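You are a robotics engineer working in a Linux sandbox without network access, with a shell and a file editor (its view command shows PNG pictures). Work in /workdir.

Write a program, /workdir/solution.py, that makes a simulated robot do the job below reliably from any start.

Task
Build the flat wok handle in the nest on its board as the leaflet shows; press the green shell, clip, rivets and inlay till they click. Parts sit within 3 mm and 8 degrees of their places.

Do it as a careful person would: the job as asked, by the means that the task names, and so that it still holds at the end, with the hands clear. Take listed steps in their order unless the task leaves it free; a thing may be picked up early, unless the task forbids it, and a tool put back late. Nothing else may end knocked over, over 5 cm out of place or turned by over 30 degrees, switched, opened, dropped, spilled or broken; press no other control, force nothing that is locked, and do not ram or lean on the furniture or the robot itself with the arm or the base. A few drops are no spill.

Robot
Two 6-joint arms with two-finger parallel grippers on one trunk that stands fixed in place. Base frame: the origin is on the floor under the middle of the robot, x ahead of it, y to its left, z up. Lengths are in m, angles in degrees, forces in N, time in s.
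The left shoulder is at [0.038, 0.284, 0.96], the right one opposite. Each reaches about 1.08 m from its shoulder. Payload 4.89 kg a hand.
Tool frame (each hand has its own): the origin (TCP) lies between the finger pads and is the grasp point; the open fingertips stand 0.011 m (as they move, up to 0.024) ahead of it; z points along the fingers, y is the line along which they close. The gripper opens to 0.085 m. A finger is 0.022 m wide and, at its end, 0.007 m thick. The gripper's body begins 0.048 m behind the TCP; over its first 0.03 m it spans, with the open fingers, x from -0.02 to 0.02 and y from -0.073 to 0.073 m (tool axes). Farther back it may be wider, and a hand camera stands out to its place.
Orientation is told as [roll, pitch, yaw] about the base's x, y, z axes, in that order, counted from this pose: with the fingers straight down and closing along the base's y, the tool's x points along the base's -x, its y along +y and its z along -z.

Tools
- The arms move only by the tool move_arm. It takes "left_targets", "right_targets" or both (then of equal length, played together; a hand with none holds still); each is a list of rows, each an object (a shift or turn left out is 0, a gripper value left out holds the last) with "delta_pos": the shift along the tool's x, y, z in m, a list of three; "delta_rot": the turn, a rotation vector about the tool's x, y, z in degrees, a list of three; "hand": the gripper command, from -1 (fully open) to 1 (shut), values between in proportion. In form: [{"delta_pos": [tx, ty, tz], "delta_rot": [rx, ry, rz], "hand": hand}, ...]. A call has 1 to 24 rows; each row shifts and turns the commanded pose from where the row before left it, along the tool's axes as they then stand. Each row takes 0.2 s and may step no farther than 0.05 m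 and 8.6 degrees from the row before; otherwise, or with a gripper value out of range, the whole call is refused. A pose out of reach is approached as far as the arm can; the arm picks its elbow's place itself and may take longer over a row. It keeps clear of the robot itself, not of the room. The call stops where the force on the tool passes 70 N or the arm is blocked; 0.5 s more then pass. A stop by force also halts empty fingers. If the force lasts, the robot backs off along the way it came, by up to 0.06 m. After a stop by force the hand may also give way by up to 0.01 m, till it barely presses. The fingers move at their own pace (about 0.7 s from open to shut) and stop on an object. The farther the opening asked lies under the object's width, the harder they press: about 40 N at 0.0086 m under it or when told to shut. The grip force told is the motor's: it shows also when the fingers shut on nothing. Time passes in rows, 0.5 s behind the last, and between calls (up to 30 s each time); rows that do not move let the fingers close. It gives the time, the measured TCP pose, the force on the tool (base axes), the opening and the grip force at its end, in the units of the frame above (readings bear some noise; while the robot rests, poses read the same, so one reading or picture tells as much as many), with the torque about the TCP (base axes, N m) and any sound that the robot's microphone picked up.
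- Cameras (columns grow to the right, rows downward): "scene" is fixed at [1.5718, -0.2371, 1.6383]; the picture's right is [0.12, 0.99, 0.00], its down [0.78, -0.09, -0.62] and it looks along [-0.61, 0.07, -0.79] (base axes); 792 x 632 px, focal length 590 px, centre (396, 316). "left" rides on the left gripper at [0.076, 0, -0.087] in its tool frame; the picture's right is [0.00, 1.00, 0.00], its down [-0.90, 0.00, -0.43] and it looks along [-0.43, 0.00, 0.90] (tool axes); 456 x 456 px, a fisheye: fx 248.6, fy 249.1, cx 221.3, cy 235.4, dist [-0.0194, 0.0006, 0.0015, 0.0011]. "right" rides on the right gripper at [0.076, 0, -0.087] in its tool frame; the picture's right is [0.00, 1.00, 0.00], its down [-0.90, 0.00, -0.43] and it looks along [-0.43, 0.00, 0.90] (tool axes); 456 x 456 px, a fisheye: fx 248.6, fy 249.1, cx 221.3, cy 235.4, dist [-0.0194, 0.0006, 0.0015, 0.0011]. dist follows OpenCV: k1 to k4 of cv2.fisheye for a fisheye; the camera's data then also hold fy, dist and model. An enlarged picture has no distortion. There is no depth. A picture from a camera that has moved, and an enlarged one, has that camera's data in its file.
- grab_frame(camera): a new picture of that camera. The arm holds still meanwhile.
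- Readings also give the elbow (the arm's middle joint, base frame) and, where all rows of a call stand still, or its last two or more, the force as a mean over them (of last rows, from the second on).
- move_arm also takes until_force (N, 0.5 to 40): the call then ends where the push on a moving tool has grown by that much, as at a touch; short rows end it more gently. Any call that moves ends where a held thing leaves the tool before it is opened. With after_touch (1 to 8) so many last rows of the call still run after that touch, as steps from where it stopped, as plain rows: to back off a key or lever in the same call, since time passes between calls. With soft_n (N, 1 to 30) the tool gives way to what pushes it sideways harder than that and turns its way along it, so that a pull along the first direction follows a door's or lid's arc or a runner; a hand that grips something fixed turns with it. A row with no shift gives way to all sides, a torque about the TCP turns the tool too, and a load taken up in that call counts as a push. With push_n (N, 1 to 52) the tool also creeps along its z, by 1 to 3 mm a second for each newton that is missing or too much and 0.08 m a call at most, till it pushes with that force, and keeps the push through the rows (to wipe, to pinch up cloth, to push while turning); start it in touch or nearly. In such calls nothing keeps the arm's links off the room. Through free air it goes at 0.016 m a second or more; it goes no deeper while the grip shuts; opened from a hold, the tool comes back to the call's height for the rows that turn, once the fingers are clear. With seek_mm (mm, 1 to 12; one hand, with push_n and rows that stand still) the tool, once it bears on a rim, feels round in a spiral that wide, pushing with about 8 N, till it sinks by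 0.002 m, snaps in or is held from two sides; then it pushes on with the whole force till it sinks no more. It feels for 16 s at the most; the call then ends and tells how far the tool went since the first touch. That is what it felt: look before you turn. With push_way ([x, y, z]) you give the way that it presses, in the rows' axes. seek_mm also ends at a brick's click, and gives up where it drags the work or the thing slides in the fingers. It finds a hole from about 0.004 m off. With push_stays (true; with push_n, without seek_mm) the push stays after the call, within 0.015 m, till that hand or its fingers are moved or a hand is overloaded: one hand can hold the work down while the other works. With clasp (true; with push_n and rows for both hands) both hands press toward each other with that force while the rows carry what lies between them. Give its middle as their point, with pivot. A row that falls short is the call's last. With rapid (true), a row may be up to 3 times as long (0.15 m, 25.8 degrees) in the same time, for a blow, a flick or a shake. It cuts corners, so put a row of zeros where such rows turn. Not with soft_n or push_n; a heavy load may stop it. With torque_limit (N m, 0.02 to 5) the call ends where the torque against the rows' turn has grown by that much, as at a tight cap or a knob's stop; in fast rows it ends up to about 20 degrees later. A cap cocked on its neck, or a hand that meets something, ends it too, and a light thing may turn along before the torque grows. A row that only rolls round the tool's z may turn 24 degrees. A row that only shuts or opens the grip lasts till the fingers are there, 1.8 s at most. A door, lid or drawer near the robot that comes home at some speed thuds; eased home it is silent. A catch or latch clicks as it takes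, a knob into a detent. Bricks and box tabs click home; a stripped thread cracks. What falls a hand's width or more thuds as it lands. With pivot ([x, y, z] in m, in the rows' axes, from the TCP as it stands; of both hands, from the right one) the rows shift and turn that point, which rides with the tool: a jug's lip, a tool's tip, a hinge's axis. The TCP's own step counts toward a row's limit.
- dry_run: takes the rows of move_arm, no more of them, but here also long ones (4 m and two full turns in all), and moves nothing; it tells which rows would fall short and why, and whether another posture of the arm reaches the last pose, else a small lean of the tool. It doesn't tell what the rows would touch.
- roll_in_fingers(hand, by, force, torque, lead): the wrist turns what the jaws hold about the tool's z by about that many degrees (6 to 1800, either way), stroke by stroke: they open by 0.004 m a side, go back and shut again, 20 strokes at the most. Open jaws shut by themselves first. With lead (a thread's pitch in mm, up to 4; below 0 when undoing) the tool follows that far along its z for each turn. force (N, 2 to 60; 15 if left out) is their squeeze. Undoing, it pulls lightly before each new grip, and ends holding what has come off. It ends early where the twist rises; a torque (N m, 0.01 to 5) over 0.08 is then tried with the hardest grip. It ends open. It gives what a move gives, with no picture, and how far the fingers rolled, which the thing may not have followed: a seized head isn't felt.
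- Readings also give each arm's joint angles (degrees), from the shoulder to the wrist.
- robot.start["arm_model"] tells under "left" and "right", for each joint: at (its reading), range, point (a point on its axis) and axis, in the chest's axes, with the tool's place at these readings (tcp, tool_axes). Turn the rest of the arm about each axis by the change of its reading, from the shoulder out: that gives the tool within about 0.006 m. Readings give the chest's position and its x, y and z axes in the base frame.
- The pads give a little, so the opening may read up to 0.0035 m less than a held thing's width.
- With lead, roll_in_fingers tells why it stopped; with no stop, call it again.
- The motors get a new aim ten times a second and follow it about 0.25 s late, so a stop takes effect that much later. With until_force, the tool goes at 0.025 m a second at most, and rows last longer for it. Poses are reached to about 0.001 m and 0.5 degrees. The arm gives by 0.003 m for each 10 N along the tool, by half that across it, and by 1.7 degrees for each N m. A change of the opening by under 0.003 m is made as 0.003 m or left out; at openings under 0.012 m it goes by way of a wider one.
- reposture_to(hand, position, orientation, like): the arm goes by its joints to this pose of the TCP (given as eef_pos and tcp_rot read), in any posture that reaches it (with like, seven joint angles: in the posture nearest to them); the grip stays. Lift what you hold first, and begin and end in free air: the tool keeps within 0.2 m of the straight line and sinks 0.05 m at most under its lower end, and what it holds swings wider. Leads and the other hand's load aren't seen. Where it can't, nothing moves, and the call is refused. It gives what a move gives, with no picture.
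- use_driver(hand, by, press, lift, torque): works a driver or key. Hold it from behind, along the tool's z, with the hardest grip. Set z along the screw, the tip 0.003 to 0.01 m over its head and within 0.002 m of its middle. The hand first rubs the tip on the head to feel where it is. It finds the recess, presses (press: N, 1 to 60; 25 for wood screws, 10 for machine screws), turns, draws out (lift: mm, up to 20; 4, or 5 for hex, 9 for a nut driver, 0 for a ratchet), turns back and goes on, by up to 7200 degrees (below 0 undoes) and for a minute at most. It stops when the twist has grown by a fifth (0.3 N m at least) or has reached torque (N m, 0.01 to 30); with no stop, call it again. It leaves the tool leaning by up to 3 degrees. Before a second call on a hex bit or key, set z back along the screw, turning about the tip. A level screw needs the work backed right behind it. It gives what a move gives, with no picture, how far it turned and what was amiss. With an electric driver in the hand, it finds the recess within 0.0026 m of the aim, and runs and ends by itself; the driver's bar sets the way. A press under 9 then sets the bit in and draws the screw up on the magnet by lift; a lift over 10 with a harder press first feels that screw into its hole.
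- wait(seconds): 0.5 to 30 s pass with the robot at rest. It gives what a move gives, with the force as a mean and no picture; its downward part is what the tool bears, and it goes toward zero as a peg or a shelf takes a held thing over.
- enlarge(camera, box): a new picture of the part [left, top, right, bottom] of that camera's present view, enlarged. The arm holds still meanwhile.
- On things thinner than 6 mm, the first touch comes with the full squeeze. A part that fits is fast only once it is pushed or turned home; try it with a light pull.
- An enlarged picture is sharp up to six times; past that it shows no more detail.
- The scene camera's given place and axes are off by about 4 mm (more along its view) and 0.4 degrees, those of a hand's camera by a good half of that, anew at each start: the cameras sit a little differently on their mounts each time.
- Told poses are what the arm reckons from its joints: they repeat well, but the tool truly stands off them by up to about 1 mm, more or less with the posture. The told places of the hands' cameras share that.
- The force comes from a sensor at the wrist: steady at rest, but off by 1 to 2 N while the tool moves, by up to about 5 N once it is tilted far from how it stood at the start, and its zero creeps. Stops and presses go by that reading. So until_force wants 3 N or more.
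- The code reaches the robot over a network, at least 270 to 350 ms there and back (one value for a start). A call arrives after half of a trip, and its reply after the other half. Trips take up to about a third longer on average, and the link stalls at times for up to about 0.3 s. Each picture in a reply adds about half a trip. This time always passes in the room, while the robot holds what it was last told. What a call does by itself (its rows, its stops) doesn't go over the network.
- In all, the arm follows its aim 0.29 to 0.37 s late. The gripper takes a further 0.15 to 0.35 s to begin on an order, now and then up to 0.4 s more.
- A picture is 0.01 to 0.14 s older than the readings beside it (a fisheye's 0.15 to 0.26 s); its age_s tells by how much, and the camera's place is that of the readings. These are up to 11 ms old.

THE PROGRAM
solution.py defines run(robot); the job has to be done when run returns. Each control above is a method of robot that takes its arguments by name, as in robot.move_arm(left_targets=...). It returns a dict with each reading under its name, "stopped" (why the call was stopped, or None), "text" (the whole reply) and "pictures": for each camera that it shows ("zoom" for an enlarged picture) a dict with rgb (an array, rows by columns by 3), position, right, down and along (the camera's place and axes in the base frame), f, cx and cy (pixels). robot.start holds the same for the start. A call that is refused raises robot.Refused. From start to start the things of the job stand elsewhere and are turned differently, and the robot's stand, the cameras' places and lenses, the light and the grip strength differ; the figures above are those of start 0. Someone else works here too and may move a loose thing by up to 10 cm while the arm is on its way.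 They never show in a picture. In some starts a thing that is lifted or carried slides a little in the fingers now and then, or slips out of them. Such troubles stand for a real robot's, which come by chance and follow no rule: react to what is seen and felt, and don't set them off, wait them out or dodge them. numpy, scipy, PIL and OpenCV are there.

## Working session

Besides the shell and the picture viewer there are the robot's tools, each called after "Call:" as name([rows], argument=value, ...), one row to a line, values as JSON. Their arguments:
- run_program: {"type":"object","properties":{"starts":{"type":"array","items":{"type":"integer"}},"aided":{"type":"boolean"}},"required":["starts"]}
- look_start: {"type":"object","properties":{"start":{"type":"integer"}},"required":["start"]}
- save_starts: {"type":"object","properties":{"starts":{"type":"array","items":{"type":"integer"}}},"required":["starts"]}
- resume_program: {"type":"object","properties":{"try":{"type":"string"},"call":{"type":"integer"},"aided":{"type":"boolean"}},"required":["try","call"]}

Start 0 reads:
clock: 0.0
left_eef_pos: [0.596, 0.1989, 1.0825]
left_tcp_rot: [0.0, 0.0, 0.0]
left_wrist_force: [0.0, 0.0, 0.0]
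left_moment: [0.0, 0.0, 0.0]
left_width: 0.0853
left_grasp_force: 0.0
left_joint angles: [9.1, 10.3, 0.0, 87.6, 97.9, 90.0, 9.1]
left_elbow: [0.1341, 0.4007, 1.378]
right_eef_pos: [0.5982, -0.3292, 1.0889]
right_tcp_rot: [0.0, 0.0, 0.0]
right_wrist_force: [0.0, 0.0, 0.0]
right_moment: [0.0, 0.0, 0.0]
right_width: 0.0853
right_grasp_force: 0.0
right_joint angles: [-4.6, 5.4, 0.0, 92.2, 97.7, 90.0, -4.7]
right_elbow: [0.1011, -0.4159, 1.3831]
chest position: [0.0, -0.0, 0.9601]
chest axes: [[1.0, 0.0004, 0.0], [-0.0004, 1.0, 0.0], [0.0, 0.0, 1.0]]
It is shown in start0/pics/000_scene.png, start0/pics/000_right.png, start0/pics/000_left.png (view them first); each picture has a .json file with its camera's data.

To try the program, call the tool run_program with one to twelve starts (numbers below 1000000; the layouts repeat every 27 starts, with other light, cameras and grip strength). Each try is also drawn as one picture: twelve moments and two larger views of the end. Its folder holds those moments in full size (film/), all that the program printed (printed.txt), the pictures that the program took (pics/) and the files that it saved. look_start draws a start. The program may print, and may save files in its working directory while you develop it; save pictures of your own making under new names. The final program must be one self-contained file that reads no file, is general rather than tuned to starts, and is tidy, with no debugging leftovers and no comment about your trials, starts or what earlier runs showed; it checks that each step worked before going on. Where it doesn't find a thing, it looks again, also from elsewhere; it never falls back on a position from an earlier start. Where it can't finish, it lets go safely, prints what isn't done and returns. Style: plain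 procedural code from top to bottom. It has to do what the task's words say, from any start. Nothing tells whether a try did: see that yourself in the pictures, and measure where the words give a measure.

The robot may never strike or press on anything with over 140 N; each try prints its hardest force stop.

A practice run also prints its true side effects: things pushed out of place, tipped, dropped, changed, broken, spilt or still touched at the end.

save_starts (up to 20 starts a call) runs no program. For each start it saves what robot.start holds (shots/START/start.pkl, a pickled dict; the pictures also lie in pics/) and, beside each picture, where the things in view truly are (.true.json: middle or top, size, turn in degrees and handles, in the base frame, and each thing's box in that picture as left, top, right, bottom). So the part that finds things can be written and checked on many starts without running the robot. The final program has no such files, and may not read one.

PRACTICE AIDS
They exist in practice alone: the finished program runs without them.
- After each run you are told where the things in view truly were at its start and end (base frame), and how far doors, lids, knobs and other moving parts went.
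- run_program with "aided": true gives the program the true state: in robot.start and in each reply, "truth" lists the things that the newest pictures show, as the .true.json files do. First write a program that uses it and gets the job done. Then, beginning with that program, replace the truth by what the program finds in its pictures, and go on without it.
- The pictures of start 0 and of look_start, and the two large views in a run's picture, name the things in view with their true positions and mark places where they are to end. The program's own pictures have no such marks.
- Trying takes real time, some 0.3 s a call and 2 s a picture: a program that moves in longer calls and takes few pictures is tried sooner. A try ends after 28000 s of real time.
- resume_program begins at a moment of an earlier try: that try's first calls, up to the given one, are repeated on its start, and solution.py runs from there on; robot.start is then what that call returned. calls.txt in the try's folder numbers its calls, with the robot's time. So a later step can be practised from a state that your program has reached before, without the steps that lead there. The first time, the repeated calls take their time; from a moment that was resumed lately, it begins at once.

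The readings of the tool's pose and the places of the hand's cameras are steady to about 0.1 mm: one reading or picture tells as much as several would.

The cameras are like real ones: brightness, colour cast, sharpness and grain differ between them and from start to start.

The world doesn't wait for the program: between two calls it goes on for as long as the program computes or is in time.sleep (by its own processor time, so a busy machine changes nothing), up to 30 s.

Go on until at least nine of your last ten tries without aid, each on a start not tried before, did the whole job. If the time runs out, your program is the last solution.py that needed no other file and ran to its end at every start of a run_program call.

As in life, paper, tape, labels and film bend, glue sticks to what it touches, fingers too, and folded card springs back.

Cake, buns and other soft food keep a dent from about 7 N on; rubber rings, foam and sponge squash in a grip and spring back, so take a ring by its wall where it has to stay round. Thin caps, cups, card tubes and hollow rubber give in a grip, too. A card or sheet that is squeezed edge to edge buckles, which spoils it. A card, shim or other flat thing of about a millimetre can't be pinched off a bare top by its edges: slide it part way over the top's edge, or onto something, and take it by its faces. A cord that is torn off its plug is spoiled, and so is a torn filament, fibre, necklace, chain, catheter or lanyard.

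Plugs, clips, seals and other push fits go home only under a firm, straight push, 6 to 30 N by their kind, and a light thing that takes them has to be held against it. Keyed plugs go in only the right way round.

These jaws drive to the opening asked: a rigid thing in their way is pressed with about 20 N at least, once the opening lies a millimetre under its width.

```bash
cd /workdir; ls -laR . | head -50; cat start0/pics/*.json; nproc; free -g; python3 -c "import cv2, numpy, scipy, sys; print(cv2.__version__, numpy.__version__, scipy.__version__, sys.version)"
```

```text
.:
total 16
drwxr-xr-x  4 agent agent 4096 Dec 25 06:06 .
drwxr-xr-x 22 root  root  4096 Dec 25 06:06 ..
drwxr-xr-x  2 agent agent 4096 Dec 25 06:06 pics
drwxr-xr-x  3 agent agent 4096 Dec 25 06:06 start0

./pics:
total 8
drwxr-xr-x 2 agent agent 4096 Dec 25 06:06 .
drwxr-xr-x 4 agent agent 4096 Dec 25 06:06 ..

./start0:
total 12
drwxr-xr-x 3 agent agent 4096 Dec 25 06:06 .
drwxr-xr-x 4 agent agent 4096 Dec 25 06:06 ..
drwxr-xr-x 2 agent agent 4096 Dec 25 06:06 pics

./start0/pics:
total 1392
drwxr-xr-x 2 agent agent   4096 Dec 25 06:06 .
drwxr-xr-x 3 agent agent   4096 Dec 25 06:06 ..
-rw-r--r-- 1 agent agent    269 Jan  1  1970 000_left.json
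-rw-r--r-- 1 agent agent 302128 Jan  1  1970 000_left.png
-rw-r--r-- 1 agent agent    268 Jan  1  1970 000_right.json
-rw-r--r-- 1 agent agent 275491 Jan  1  1970 000_right.png
-rw-r--r-- 1 agent agent    197 Jan  1  1970 000_scene.json
-rw-r--r-- 1 agent agent 822751 Jan  1  1970 000_scene.png
{"position": [0.5198, 0.1991, 1.169], "right": [0.0015, 1.0, 0.0014], "down": [0.9023, -0.002, 0.4313], "along": [0.4313, 0.0006, -0.9023], "f": 248.6, "cx": 221.3, "cy": 235.4, "fy": 249.1, "dist": [-0.0194, 0.0006, 0.0015, 0.0011], "model": "fisheye", "age_s": 0.183}{"position": [0.5223, -0.3291, 1.1763], "right": [0.001, 1.0, 0.0016], "down": [0.9024, -0.0016, 0.431], "along": [0.431, 0.001, -0.9024], "f": 248.6, "cx": 221.3, "cy": 235.4, "fy": 249.1, "dist": [-0.0194, 0.0006, 0.0015, 0.0011], "model": "fisheye", "age_s": 0.193}{"position": [1.5718, -0.2371, 1.6383], "right": [0.1181, 0.993, 0.0], "down": [0.7803, -0.0928, -0.6185], "along": [-0.6141, 0.0731, -0.7858], "f": 589.8, "cx": 396.0, "cy": 316.0, "age_s": 0.029}2
               total        used        free      shared  buff/cache   available
Mem:               3           0           3           0           0           3
Swap:              0           0           0
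4.12.0 2.3.5 1.16.1 3.13.15 (main, Aug  5 2026, 12:25:43) [GCC 15.3.0]
```

View /workdir/start0/pics/000_scene.png

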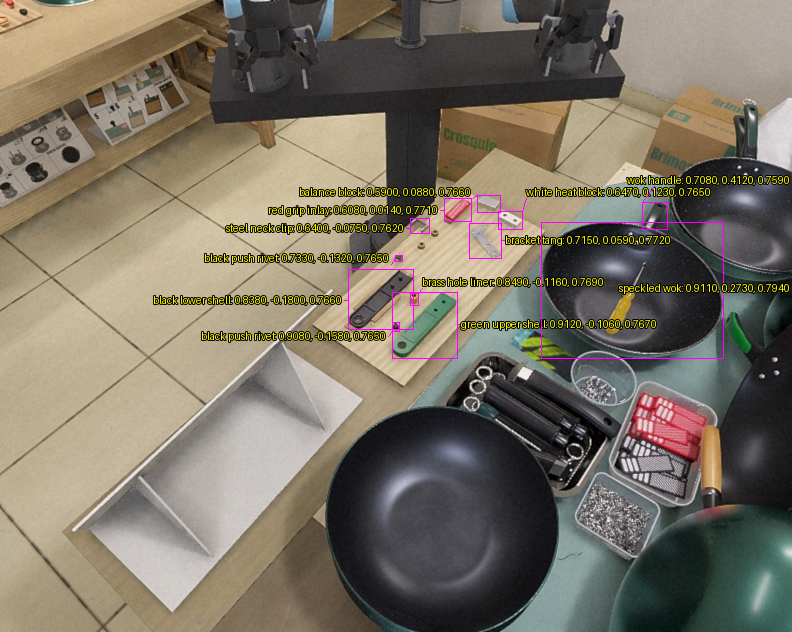

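View /workdir/start0/pics/000_right.png

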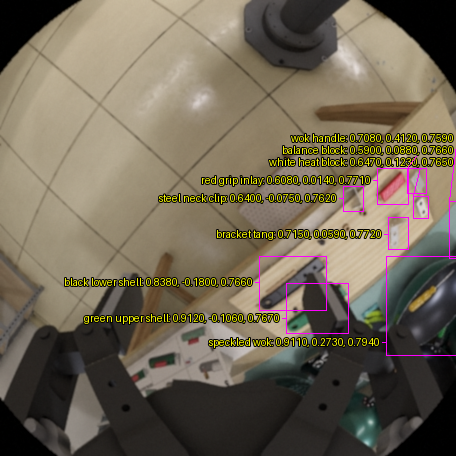

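View /workdir/start0/pics/000_left.png

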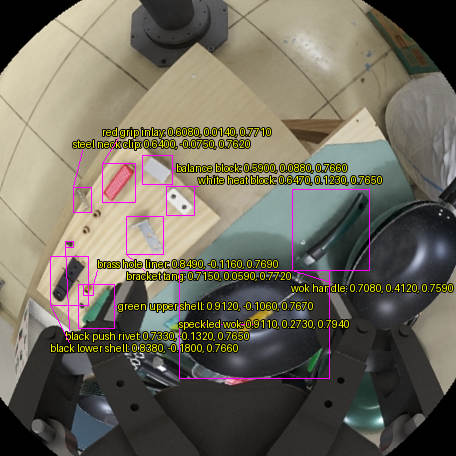

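Call:
save_starts(starts=[0,1,2,3,4,5,6,7,8,9,10,11,12,13,14,15,16,17,18,19])

```text
shots/0: start.pkl, pics/000_scene.true.json, pics/000_right.true.json, pics/000_left.true.json
shots/1: start.pkl, pics/000_scene.true.json, pics/000_right.true.json, pics/000_left.true.json
shots/2: start.pkl, pics/000_scene.true.json, pics/000_right.true.json, pics/000_left.true.json
shots/3: start.pkl, pics/000_scene.true.json, pics/000_right.true.json, pics/000_left.true.json
shots/4: start.pkl, pics/000_scene.true.json, pics/000_right.true.json, pics/000_left.true.json
shots/5: start.pkl, pics/000_scene.true.json, pics/000_right.true.json, pics/000_left.true.json
shots/6: start.pkl, pics/000_scene.true.json, pics/000_right.true.json, pics/000_left.true.json
shots/7: start.pkl, pics/000_scene.true.json, pics/000_right.true.json, pics/000_left.true.json
shots/8: start.pkl, pics/000_scene.true.json, pics/000_right.true.json, pics/000_left.true.json
shots/9: start.pkl, pics/000_scene.true.json, pics/000_right.true.json, pics/000_left.true.json
shots/10: start.pkl, pics/000_scene.true.json, pics/000_right.true.json, pics/000_left.true.json
shots/11: start.pkl, pics/000_scene.true.json, pics/000_right.true.json, pics/000_left.true.json
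shots/12: start.pkl, pics/000_scene.true.json, pics/000_right.true.json, pics/000_left.true.json
shots/13: start.pkl, pics/000_scene.true.json, pics/000_right.true.json, pics/000_left.true.json
shots/14: start.pkl, pics/000_scene.true.json, pics/000_right.true.json, pics/000_left.true.json
shots/15: start.pkl, pics/000_scene.true.json, pics/000_right.true.json, pics/000_left.true.json
shots/16: start.pkl, pics/000_scene.true.json, pics/000_right.true.json, pics/000_left.true.json
shots/17: start.pkl, pics/000_scene.true.json, pics/000_right.true.json, pics/000_left.true.json
shots/18: start.pkl, pics/000_scene.true.json, pics/000_right.true.json, pics/000_left.true.json
shots/19: start.pkl, pics/000_scene.true.json, pics/000_right.true.json, pics/000_left.true.json
```

Call:
save_starts(starts=[20,21,22,23,24,25,26,27,28])

```text
shots/20: start.pkl, pics/000_scene.true.json, pics/000_right.true.json, pics/000_left.true.json
shots/21: start.pkl, pics/000_scene.true.json, pics/000_right.true.json, pics/000_left.true.json
shots/22: start.pkl, pics/000_scene.true.json, pics/000_right.true.json, pics/000_left.true.json
shots/23: start.pkl, pics/000_scene.true.json, pics/000_right.true.json, pics/000_left.true.json
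shots/24: start.pkl, pics/000_scene.true.json, pics/000_right.true.json, pics/000_left.true.json
shots/25: start.pkl, pics/000_scene.true.json, pics/000_right.true.json, pics/000_left.true.json
shots/26: start.pkl, pics/000_scene.true.json, pics/000_right.true.json, pics/000_left.true.json
shots/27: start.pkl, pics/000_scene.true.json, pics/000_right.true.json, pics/000_left.true.json
shots/28: start.pkl, pics/000_scene.true.json, pics/000_right.true.json, pics/000_left.true.json
```

```bash
cd /workdir; ls -R shots/0; cat shots/0/pics/000_scene.true.json; echo; python3 -c "
import pickle
d=pickle.load(open('shots/0/start.pkl','rb'))
for k,v in d.items():
    if k=='pictures':
        for c,p in v.items(): print(c,{a:(b.shape if a=='rgb' else b) for a,b in p.items()})
    else: print(k,v)
"
```

```text
shots/0:
pics
start.pkl

shots/0/pics:
000_left.json
000_left.png
000_left.true.json
000_right.json
000_right.png
000_right.true.json
000_scene.json
000_scene.png
000_scene.true.json
{"time_s": 0.0, "things": [{"name": "bracket tang", "centre": [0.715, 0.059, 0.772], "size": [0.073, 0.047, 0.027], "yaw": 22.0, "tilt": 0, "foot_top_z": [0.759, 0.786], "box": [469, 223, 501, 258]}, {"name": "white heat block", "centre": [0.647, 0.123, 0.765], "size": [0.048, 0.023, 0.012], "yaw": -137.0, "tilt": 0, "foot_top_z": [0.759, 0.771], "box": [498, 211, 522, 229]}, {"name": "balance block", "centre": [0.59, 0.088, 0.766], "size": [0.044, 0.027, 0.014], "yaw": -129.0, "tilt": 0, "foot_top_z": [0.759, 0.773], "box": [477, 195, 500, 212]}, {"name": "brass hole liner", "centre": [0.849, -0.116, 0.769], "size": [0.015, 0.015, 0.02], "yaw": 98.0, "tilt": 0, "foot_top_z": [0.759, 0.778], "box": [410, 293, 418, 305]}, {"name": "green upper shell", "centre": [0.912, -0.106, 0.767], "size":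 [0.166, 0.036, 0.016], "yaw": -45.0, "tilt": 0, "foot_top_z": [0.759, 0.775], "box": [392, 292, 457, 358]}, {"name": "steel neck clip", "centre": [0.64, -0.075, 0.762], "size": [0.01, 0.041, 0.022], "yaw": -102.0, "tilt": 76, "foot_top_z": [0.75, 0.774], "box": [410, 218, 429, 233]}, {"name": "black push rivet", "centre": [0.733, -0.132, 0.765], "size": [0.012, 0.012, 0.015], "yaw": 77.0, "tilt": 94, "foot_top_z": [0.758, 0.772], "box": [395, 255, 402, 261]}, {"name": "black push rivet", "centre": [0.908, -0.158, 0.765], "size": [0.012, 0.012, 0.015], "yaw": 0.0, "tilt": 94, "foot_top_z": [0.758, 0.772], "box": [392, 322, 399, 331]}, {"name": "red grip inlay", "centre": [0.608, 0.014, 0.771], "size": [0.07, 0.024, 0.006], "yaw": -45.0, "tilt": 0, "foot_top_z": [0.768, 0.774], "box": [444, 198, 471, 221]}, {"name": "wok handle", "centre": [0.708, 0.412, 0.759], "size": [0.189, 0.047, 0.061], "yaw": -39.0, "tilt": 13, "foot_top_z": [0.708, 0.81], "handles": [[0.7, 0.418, 0.774]], "box": [642, 202, 667, 229]}, {"name": "black lower shell", "centre": [0.838, -0.18, 0.766], "size": [0.166, 0.036, 0.014], "yaw": -45.0, "tilt": 0, "foot_top_z": [0.759, 0.773], "box": [348, 269, 413, 329]}, {"name": "speckled wok", "centre": [0.911, 0.273, 0.794], "size": [0.318, 0.318, 0.088], "yaw": -29.0, "tilt": 0, "foot_top_z": [0.75, 0.838], "box": [541, 222, 723, 358]}]}
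stopped None
text clock: 0.0
left_eef_pos: [0.596, 0.1989, 1.0825]
left_tcp_rot: [0.0, 0.0, 0.0]
left_wrist_force: [0.0, 0.0, 0.0]
left_moment: [0.0, 0.0, 0.0]
left_width: 0.0853
left_grasp_force: 0.0
left_joint angles: [9.1, 10.3, 0.0, 87.6, 97.9, 90.0, 9.1]
left_elbow: [0.1341, 0.4007, 1.378]
right_eef_pos: [0.5982, -0.3292, 1.0889]
right_tcp_rot: [0.0, 0.0, 0.0]
right_wrist_force: [0.0, 0.0, 0.0]
right_moment: [0.0, 0.0, 0.0]
right_width: 0.0853
right_grasp_force: 0.0
right_joint angles: [-4.6, 5.4, 0.0, 92.2, 97.7, 90.0, -4.7]
right_elbow: [0.1011, -0.4159, 1.3831]
chest position: [0.0, -0.0, 0.9601]
chest axes: [[1.0, 0.0004, 0.0], [-0.0004, 1.0, 0.0], [0.0, 0.0, 1.0]]
clock 0.0
left_eef_pos [0.596, 0.1989, 1.0825]
left_tcp_rot [0.0, 0.0, 0.0]
left_wrist_force [0.0, 0.0, 0.0]
left_moment [0.0, 0.0, 0.0]
left_width 0.0853
left_grasp_force 0.0
left_joint angles [9.1, 10.3, 0.0, 87.6, 97.9, 90.0, 9.1]
left_elbow [0.1341, 0.4007, 1.378]
right_eef_pos [0.5982, -0.3292, 1.0889]
right_tcp_rot [0.0, 0.0, 0.0]
right_wrist_force [0.0, 0.0, 0.0]
right_moment [0.0, 0.0, 0.0]
right_width 0.0853
right_grasp_force 0.0
right_joint angles [-4.6, 5.4, 0.0, 92.2, 97.7, 90.0, -4.7]
right_elbow [0.1011, -0.4159, 1.3831]
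chest position [0.0, -0.0, 0.9601]
chest axes [[1.0, 0.0004, 0.0], [-0.0004, 1.0, 0.0], [0.0, 0.0, 1.0]]
scene {'position': array([ 1.5718, -0.2371,  1.6383]), 'right': array([0.1181, 0.993 , 0.    ]), 'down': array([ 0.7803, -0.0928, -0.6185]), 'along': array([-0.6141,  0.0731, -0.7858]), 'f': 589.8, 'cx': 396.0, 'cy': 316.0, 'age_s': 0.029, 'rgb': (632, 792, 3)}
right {'position': array([ 0.5223, -0.3291,  1.1763]), 'right': array([0.001 , 1.    , 0.0016]), 'down': array([ 0.9024, -0.0016,  0.431 ]), 'along': array([ 0.431 ,  0.001 , -0.9024]), 'f': 248.6, 'cx': 221.3, 'cy': 235.4, 'fy': 249.1, 'dist': array([-0.0194,  0.0006,  0.0015,  0.0011]), 'model': 'fisheye', 'age_s': 0.193, 'rgb': (456, 456, 3)}
left {'position': array([0.5198, 0.1991, 1.169 ]), 'right': array([0.0015, 1.    , 0.0014]), 'down': array([ 0.9023, -0.002 ,  0.4313]), 'along': array([ 4.313e-01,  6.000e-04, -9.023e-01]), 'f': 248.6, 'cx': 221.3, 'cy': 235.4, 'fy': 249.1, 'dist': array([-0.0194,  0.0006,  0.0015,  0.0011]), 'model': 'fisheye', 'age_s': 0.183, 'rgb': (456, 456, 3)}
arm_model {'left': {'at': [9.09, 10.27, 0.0, 87.62, 97.93, 90.02, 9.08], 'range': [[-170.0, 170.0], [-95.0, 112.0], [0.0, 0.0], [2.0, 164.0], [-66.0, 273.0], [-170.0, 170.0], [-175.0, 175.0]], 'point': [[0.06, 0.42, 0.0], [0.0382, 0.2837, 0.0], [0.0382, 0.2837, 0.0], [0.1337, 0.4011, 0.4182], [0.5171, 0.3397, 0.3644], [0.497, 0.2143, 0.3644], [0.5959, 0.1986, 0.2644]], 'axis': [[0.0, 0.0, -1.0], [0.158, 0.9874, 0.0], [0.0, 0.0, 0.0], [0.158, 0.9874, 0.0], [-0.158, -0.9874, 0.0], [0.9874, -0.158, 0.0007], [-0.0008, -0.0003, 1.0]], 'slides': [False, False, False, False, False, False, False], 'tcp': [0.596, 0.1986, 0.1224], 'tool_axes': [[-1.0, 0.0003, -0.0008], [0.0003, 1.0, 0.0003], [0.0008, 0.0003, -1.0]]}, 'right': {'at':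 [-4.65, 5.41, 0.0, 92.24, 97.69, 89.98, -4.67], 'range': [[-170.0, 170.0], [-95.0, 112.0], [0.0, 0.0], [2.0, 164.0], [-66.0, 273.0], [-170.0, 170.0], [-175.0, 175.0]], 'point': [[0.06, -0.42, 0.0], [0.0712, -0.2825, 0.0], [0.0712, -0.2825, 0.0], [0.1005, -0.4163, 0.4231], [0.4877, -0.4477, 0.3709], [0.498, -0.3212, 0.3709], [0.5978, -0.3292, 0.271]], 'axis': [[0.0, 0.0, 1.0], [0.081, 0.9967, 0.0], [0.0, 0.0, 0.0], [0.081, 0.9967, 0.0], [-0.081, -0.9967, 0.0], [-0.9967, 0.081, -0.0007], [0.0007, 0.0003, -1.0]], 'slides': [False, False, False, False, False, False, False], 'tcp': [0.5979, -0.3292, 0.1289], 'tool_axes': [[-1.0, -0.0003, -0.0007], [-0.0003, 1.0, 0.0003], [0.0007, 0.0003, -1.0]]}}
```

```bash
cd /workdir; mkdir -p w; cat > w/mont.py <<'E'
import pickle,cv2,numpy as np,json
for g in range(0,28,9):
    ims=[]
    for s in range(g,g+9):
        if s>28: ims.append(np.zeros_like(ims[0])); continue
        d=pickle.load(open(f'shots/{s}/start.pkl','rb'))
        im=d['scene']['rgb'][:,:,::-1].copy()
        cv2.putText(im,str(s),(10,40),0,1.5,(0,0,255),3)
        ims.append(cv2.resize(im,(660,527),interpolation=cv2.INTER_AREA))
    cv2.imwrite(f'w/m{g}.png',np.vstack([np.hstack(ims[i:i+3]) for i in (0,3,6)]))
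for s in range(29):
    d=pickle.load(open(f'shots/{s}/start.pkl','rb'))
    print(s,d['scene']['position'],d['left_eef_pos'],d['right_eef_pos'],d['chest position'], d['left_tcp_rot'])
    T={}
    for c in('scene','left','right'):
        for t in json.load(open(f'shots/{s}/pics/000_{c}.true.json'))['things']:
            T[(t['name'],tuple(t['centre']))]=t
    for k,t in sorted(T.items()): print('   ',t['name'],t['centre'],t['size'],t['yaw'],t['tilt'],t['foot_top_z'])
E
python3 w/mont.py > w/truth.txt; head -70 w/truth.txt; grep -v '^ ' w/truth.txt
```

```text
Traceback (most recent call last):
  File "/workdir/w/mont.py", line 7, in <module>
    im=d['scene']['rgb'][:,:,::-1].copy()
       ~^^^^^^^^^
KeyError: 'scene'
```

View /workdir/w/m0.png

```text
The path /workdir/w/m0.png does not exist. Please provide a valid path.
```

```bash
cd /workdir; sed -i "s/d\['scene'\]/d['pictures']['scene']/g" w/mont.py; python3 w/mont.py > w/truth.txt; head -56 w/truth.txt; grep -v '^ ' w/truth.txt
```

```text
0 [ 1.5718 -0.2371  1.6383] [0.596, 0.1989, 1.0825] [0.5982, -0.3292, 1.0889] [0.0, -0.0, 0.9601] [0.0, 0.0, 0.0]
    balance block [0.59, 0.088, 0.766] [0.044, 0.027, 0.014] -129.0 0 [0.759, 0.773]
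    black lower shell [0.838, -0.18, 0.766] [0.166, 0.036, 0.014] -45.0 0 [0.759, 0.773]
    black push rivet [0.733, -0.132, 0.765] [0.012, 0.012, 0.015] 77.0 94 [0.758, 0.772]
    black push rivet [0.908, -0.158, 0.765] [0.012, 0.012, 0.015] 0.0 94 [0.758, 0.772]
    bracket tang [0.715, 0.059, 0.772] [0.073, 0.047, 0.027] 22.0 0 [0.759, 0.786]
    brass hole liner [0.849, -0.116, 0.769] [0.015, 0.015, 0.02] 98.0 0 [0.759, 0.778]
    green upper shell [0.912, -0.106, 0.767] [0.166, 0.036, 0.016] -45.0 0 [0.759, 0.775]
    red grip inlay [0.608, 0.014, 0.771] [0.07, 0.024, 0.006] -45.0 0 [0.768, 0.774]
    speckled wok [0.911, 0.273, 0.794] [0.318, 0.318, 0.088] -29.0 0 [0.75, 0.838]
    steel neck clip [0.64, -0.075, 0.762] [0.01, 0.041, 0.022] -102.0 76 [0.75, 0.774]
    white heat block [0.647, 0.123, 0.765] [0.048, 0.023, 0.012] -137.0 0 [0.759, 0.771]
    wok handle [0.708, 0.412, 0.759] [0.189, 0.047, 0.061] -39.0 13 [0.708, 0.81]
1 [ 1.696  -0.3119  1.4717] [0.6403, 0.3748, 1.022] [0.5138, -0.2236, 1.0973] [-0.0001, 0.0, 0.9599] [0.0, 0.0, 0.0]
    balance block [0.805, 0.1, 0.766] [0.044, 0.027, 0.014] -39.0 0 [0.759, 0.773]
    black push rivet [0.548, 0.09, 0.765] [0.012, 0.012, 0.015] 82.0 94 [0.758, 0.772]
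    black push rivet [0.704, 0.042, 0.765] [0.012, 0.012, 0.015] -23.0 94 [0.758, 0.772]
    bracket tang [0.706, 0.171, 0.772] [0.073, 0.047, 0.027] -20.0 0 [0.759, 0.786]
    brass hole liner [0.943, 0.0, 0.769] [0.015, 0.015, 0.02] 104.0 0 [0.759, 0.778]
    green upper shell [0.931, -0.088, 0.767] [0.166, 0.036, 0.016] 130.0 0 [0.759, 0.775]
    red grip inlay [0.608, 0.085, 0.771] [0.07, 0.024, 0.006] -45.0 0 [0.768, 0.774]
    ring-handled wok [0.671, 0.693, 0.825] [0.523, 0.318, 0.112] -23.0 3 [0.755, 0.895]
    screwdriver [0.894, 0.367, 0.773] [0.022, 0.022, 0.188] 51.0 96 [0.752, 0.794]
    speckled riveted wok [0.687, 0.683, 0.806] [0.49, 0.318, 0.112] -21.0 0 [0.75, 0.862]
    speckled wok [0.911, 0.343, 0.794] [0.318, 0.318, 0.088] -29.0 0 [0.75, 0.838]
    steel neck clip [0.754, 0.071, 0.764] [0.01, 0.041, 0.022] 107.0 90 [0.759, 0.769]
    white heat block [0.6, 0.202, 0.762] [0.048, 0.023, 0.012] 1.0 14 [0.75, 0.774]
    wok handle [0.708, 0.482, 0.759] [0.189, 0.047, 0.061] -39.0 13 [0.708, 0.81]
2 [0.6366 1.0835 1.1965] [0.5441, 0.1343, 1.1002] [0.5099, -0.2337, 1.0861] [0.0, 0.0002, 0.9601] [0.1, 0.0, 0.0]
    balance block [0.612, -0.06, 0.762] [0.044, 0.027, 0.014] -37.0 24 [0.749, 0.776]
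    black lower shell [0.803, -0.145, 0.766] [0.166, 0.036, 0.014] -45.0 0 [0.759, 0.773]
    black push rivet [0.603, 0.202, 0.755] [0.012, 0.012, 0.015] 176.0 67 [0.745, 0.766]
    black push rivet [0.884, -0.141, 0.765] [0.012, 0.012, 0.015] 170.0 94 [0.758, 0.773]
    bracket tang [0.817, -0.022, 0.772] [0.073, 0.047, 0.027] 84.0 0 [0.759, 0.786]
    brass hole liner [0.634, 0.029, 0.769] [0.015, 0.015, 0.02] 91.0 0 [0.759, 0.778]
    green upper shell [0.926, -0.119, 0.767] [0.166, 0.036, 0.016] -48.0 0 [0.759, 0.775]
    handle parts board [0.746, -0.025, 0.759] [0.5, 0.22, 0.019] -45.0 0 [0.75, 0.769]
    red grip inlay [0.573, 0.049, 0.771] [0.07, 0.024, 0.006] -45.0 0 [0.768, 0.774]
    screw [0.736, 0.367, 0.818] [0.008, 0.008, 0.015] 61.0 61 [0.811, 0.825]
    screw [0.753, 0.397, 0.818] [0.008, 0.008, 0.015] 60.0 62 [0.811, 0.825]
    steel neck clip [0.687, 0.113, 0.764] [0.01, 0.041, 0.022] -126.0 90 [0.759, 0.769]
    white heat block [0.61, 0.125, 0.765] [0.048, 0.023, 0.012] 176.0 0 [0.759, 0.771]
3 [ 0.9376 -1.195   1.1448] [0.66, 0.3265, 1.077] [0.7101, -0.2883, 1.0115] [-0.0002, -0.0001, 0.9599] [0.0, 0.0, 0.0]
    balance block [0.646, -0.016, 0.765] [0.044, 0.027, 0.014] 176.0 21 [0.749, 0.78]
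    black lower shell [0.838, -0.11, 0.766] [0.166, 0.036, 0.014] -45.0 0 [0.759, 0.773]
    black push rivet [0.718, -0.101, 0.755] [0.012, 0.012, 0.015] 143.0 67 [0.746, 0.765]
    black push rivet [0.834, 0.069, 0.765] [0.012, 0.012, 0.015] 123.0 94 [0.758, 0.772]
    bracket tang [0.785, 0.099, 0.772] [0.073, 0.047, 0.027] -45.0 0 [0.759, 0.786]
    brass hole liner [0.66, 0.085, 0.769] [0.015, 0.015, 0.02] 9.0 0 [0.759, 0.778]
    green upper shell [0.912, -0.035, 0.767] [0.166, 0.036, 0.016] -45.0 0 [0.759, 0.775]
    handle parts board [0.781, 0.011, 0.759] [0.5, 0.22, 0.019] -45.0 0 [0.75, 0.769]
    red grip inlay [0.608, 0.085, 0.771] [0.07, 0.024, 0.006] -45.0 0 [0.768, 0.774]
    ring-handled wok [0.671, 0.693, 0.825] [0.523, 0.318, 0.112] -23.0 3 [0.755, 0.895]
    screwdriver [0.894, 0.367, 0.773] [0.022, 0.022, 0.188] 51.0 96 [0.752, 0.794]
    speckled riveted wok [0.687, 0.683, 0.806] [0.49, 0.318, 0.112] -21.0 0 [0.75, 0.862]
    speckled wok [0.911, 0.343, 0.794] [0.318, 0.318, 0.088] -29.0 0 [0.75, 0.838]
0 [ 1.5718 -0.2371  1.6383] [0.596, 0.1989, 1.0825] [0.5982, -0.3292, 1.0889] [0.0, -0.0, 0.9601] [0.0, 0.0, 0.0]
1 [ 1.696  -0.3119  1.4717] [0.6403, 0.3748, 1.022] [0.5138, -0.2236, 1.0973] [-0.0001, 0.0, 0.9599] [0.0, 0.0, 0.0]
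2 [0.6366 1.0835 1.1965] [0.5441, 0.1343, 1.1002] [0.5099, -0.2337, 1.0861] [0.0, 0.0002, 0.9601] [0.1, 0.0, 0.0]
3 [ 0.9376 -1.195   1.1448] [0.66, 0.3265, 1.077] [0.7101, -0.2883, 1.0115] [-0.0002, -0.0001, 0.9599] [0.0, 0.0, 0.0]
4 [0.8545 0.9987 1.6459] [0.5204, 0.2086, 1.052] [0.6198, -0.3207, 1.0292] [-0.0001, 0.0001, 0.96] [-0.1, 0.0, 0.1]
5 [ 1.6769 -0.1728  1.585 ] [0.6271, 0.1783, 1.0105] [0.5685, -0.3038, 1.0921] [-0.0001, -0.0, 0.96] [0.0, -0.1, 0.0]
6 [ 1.0562 -0.9237  1.5323] [0.6009, 0.3707, 1.0521] [0.5763, -0.1645, 1.0621] [0.0001, 0.0001, 0.96] [0.0, 0.0, 0.0]
7 [-0.0545 -0.0759  1.2624] [0.5769, 0.2326, 1.0148] [0.5293, -0.1847, 1.0219] [0.0002, 0.0, 0.9601] [0.0, 0.0, 0.0]
8 [0.6564 1.7008 2.215 ] [0.6836, 0.3777, 0.995] [0.6176, -0.2179, 1.0245] [-0.0001, 0.0002, 0.96] [0.0, 0.0, 0.0]
9 [ 1.1074 -1.3249  1.7038] [0.6779, 0.2109, 1.0385] [0.5638, -0.2411, 1.0368] [-0.0001, -0.0001, 0.96] [0.0, 0.0, 0.0]
10 [ 0.94   -0.9768  1.4896] [0.5982, 0.3741, 1.0525] [0.551, -0.1032, 1.0884] [0.0, 0.0001, 0.96] [0.0, 0.0, 0.0]
11 [0.883  0.6346 1.292 ] [0.6621, 0.0825, 0.9962] [0.6522, -0.4367, 1.0175] [0.0001, 0.0, 0.9598] [0.0, 0.0, 0.1]Traceback (most recent call last):
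  File "/workdir/w/mont.py", line 18, in <module>
    for k,t in sorted(T.items()): print('   ',t['name'],t['centre'],t['size'],t['yaw'],t['tilt'],t['foot_top_z'])
                                                                    ~^^^^^^^^
KeyError: 'size'
```

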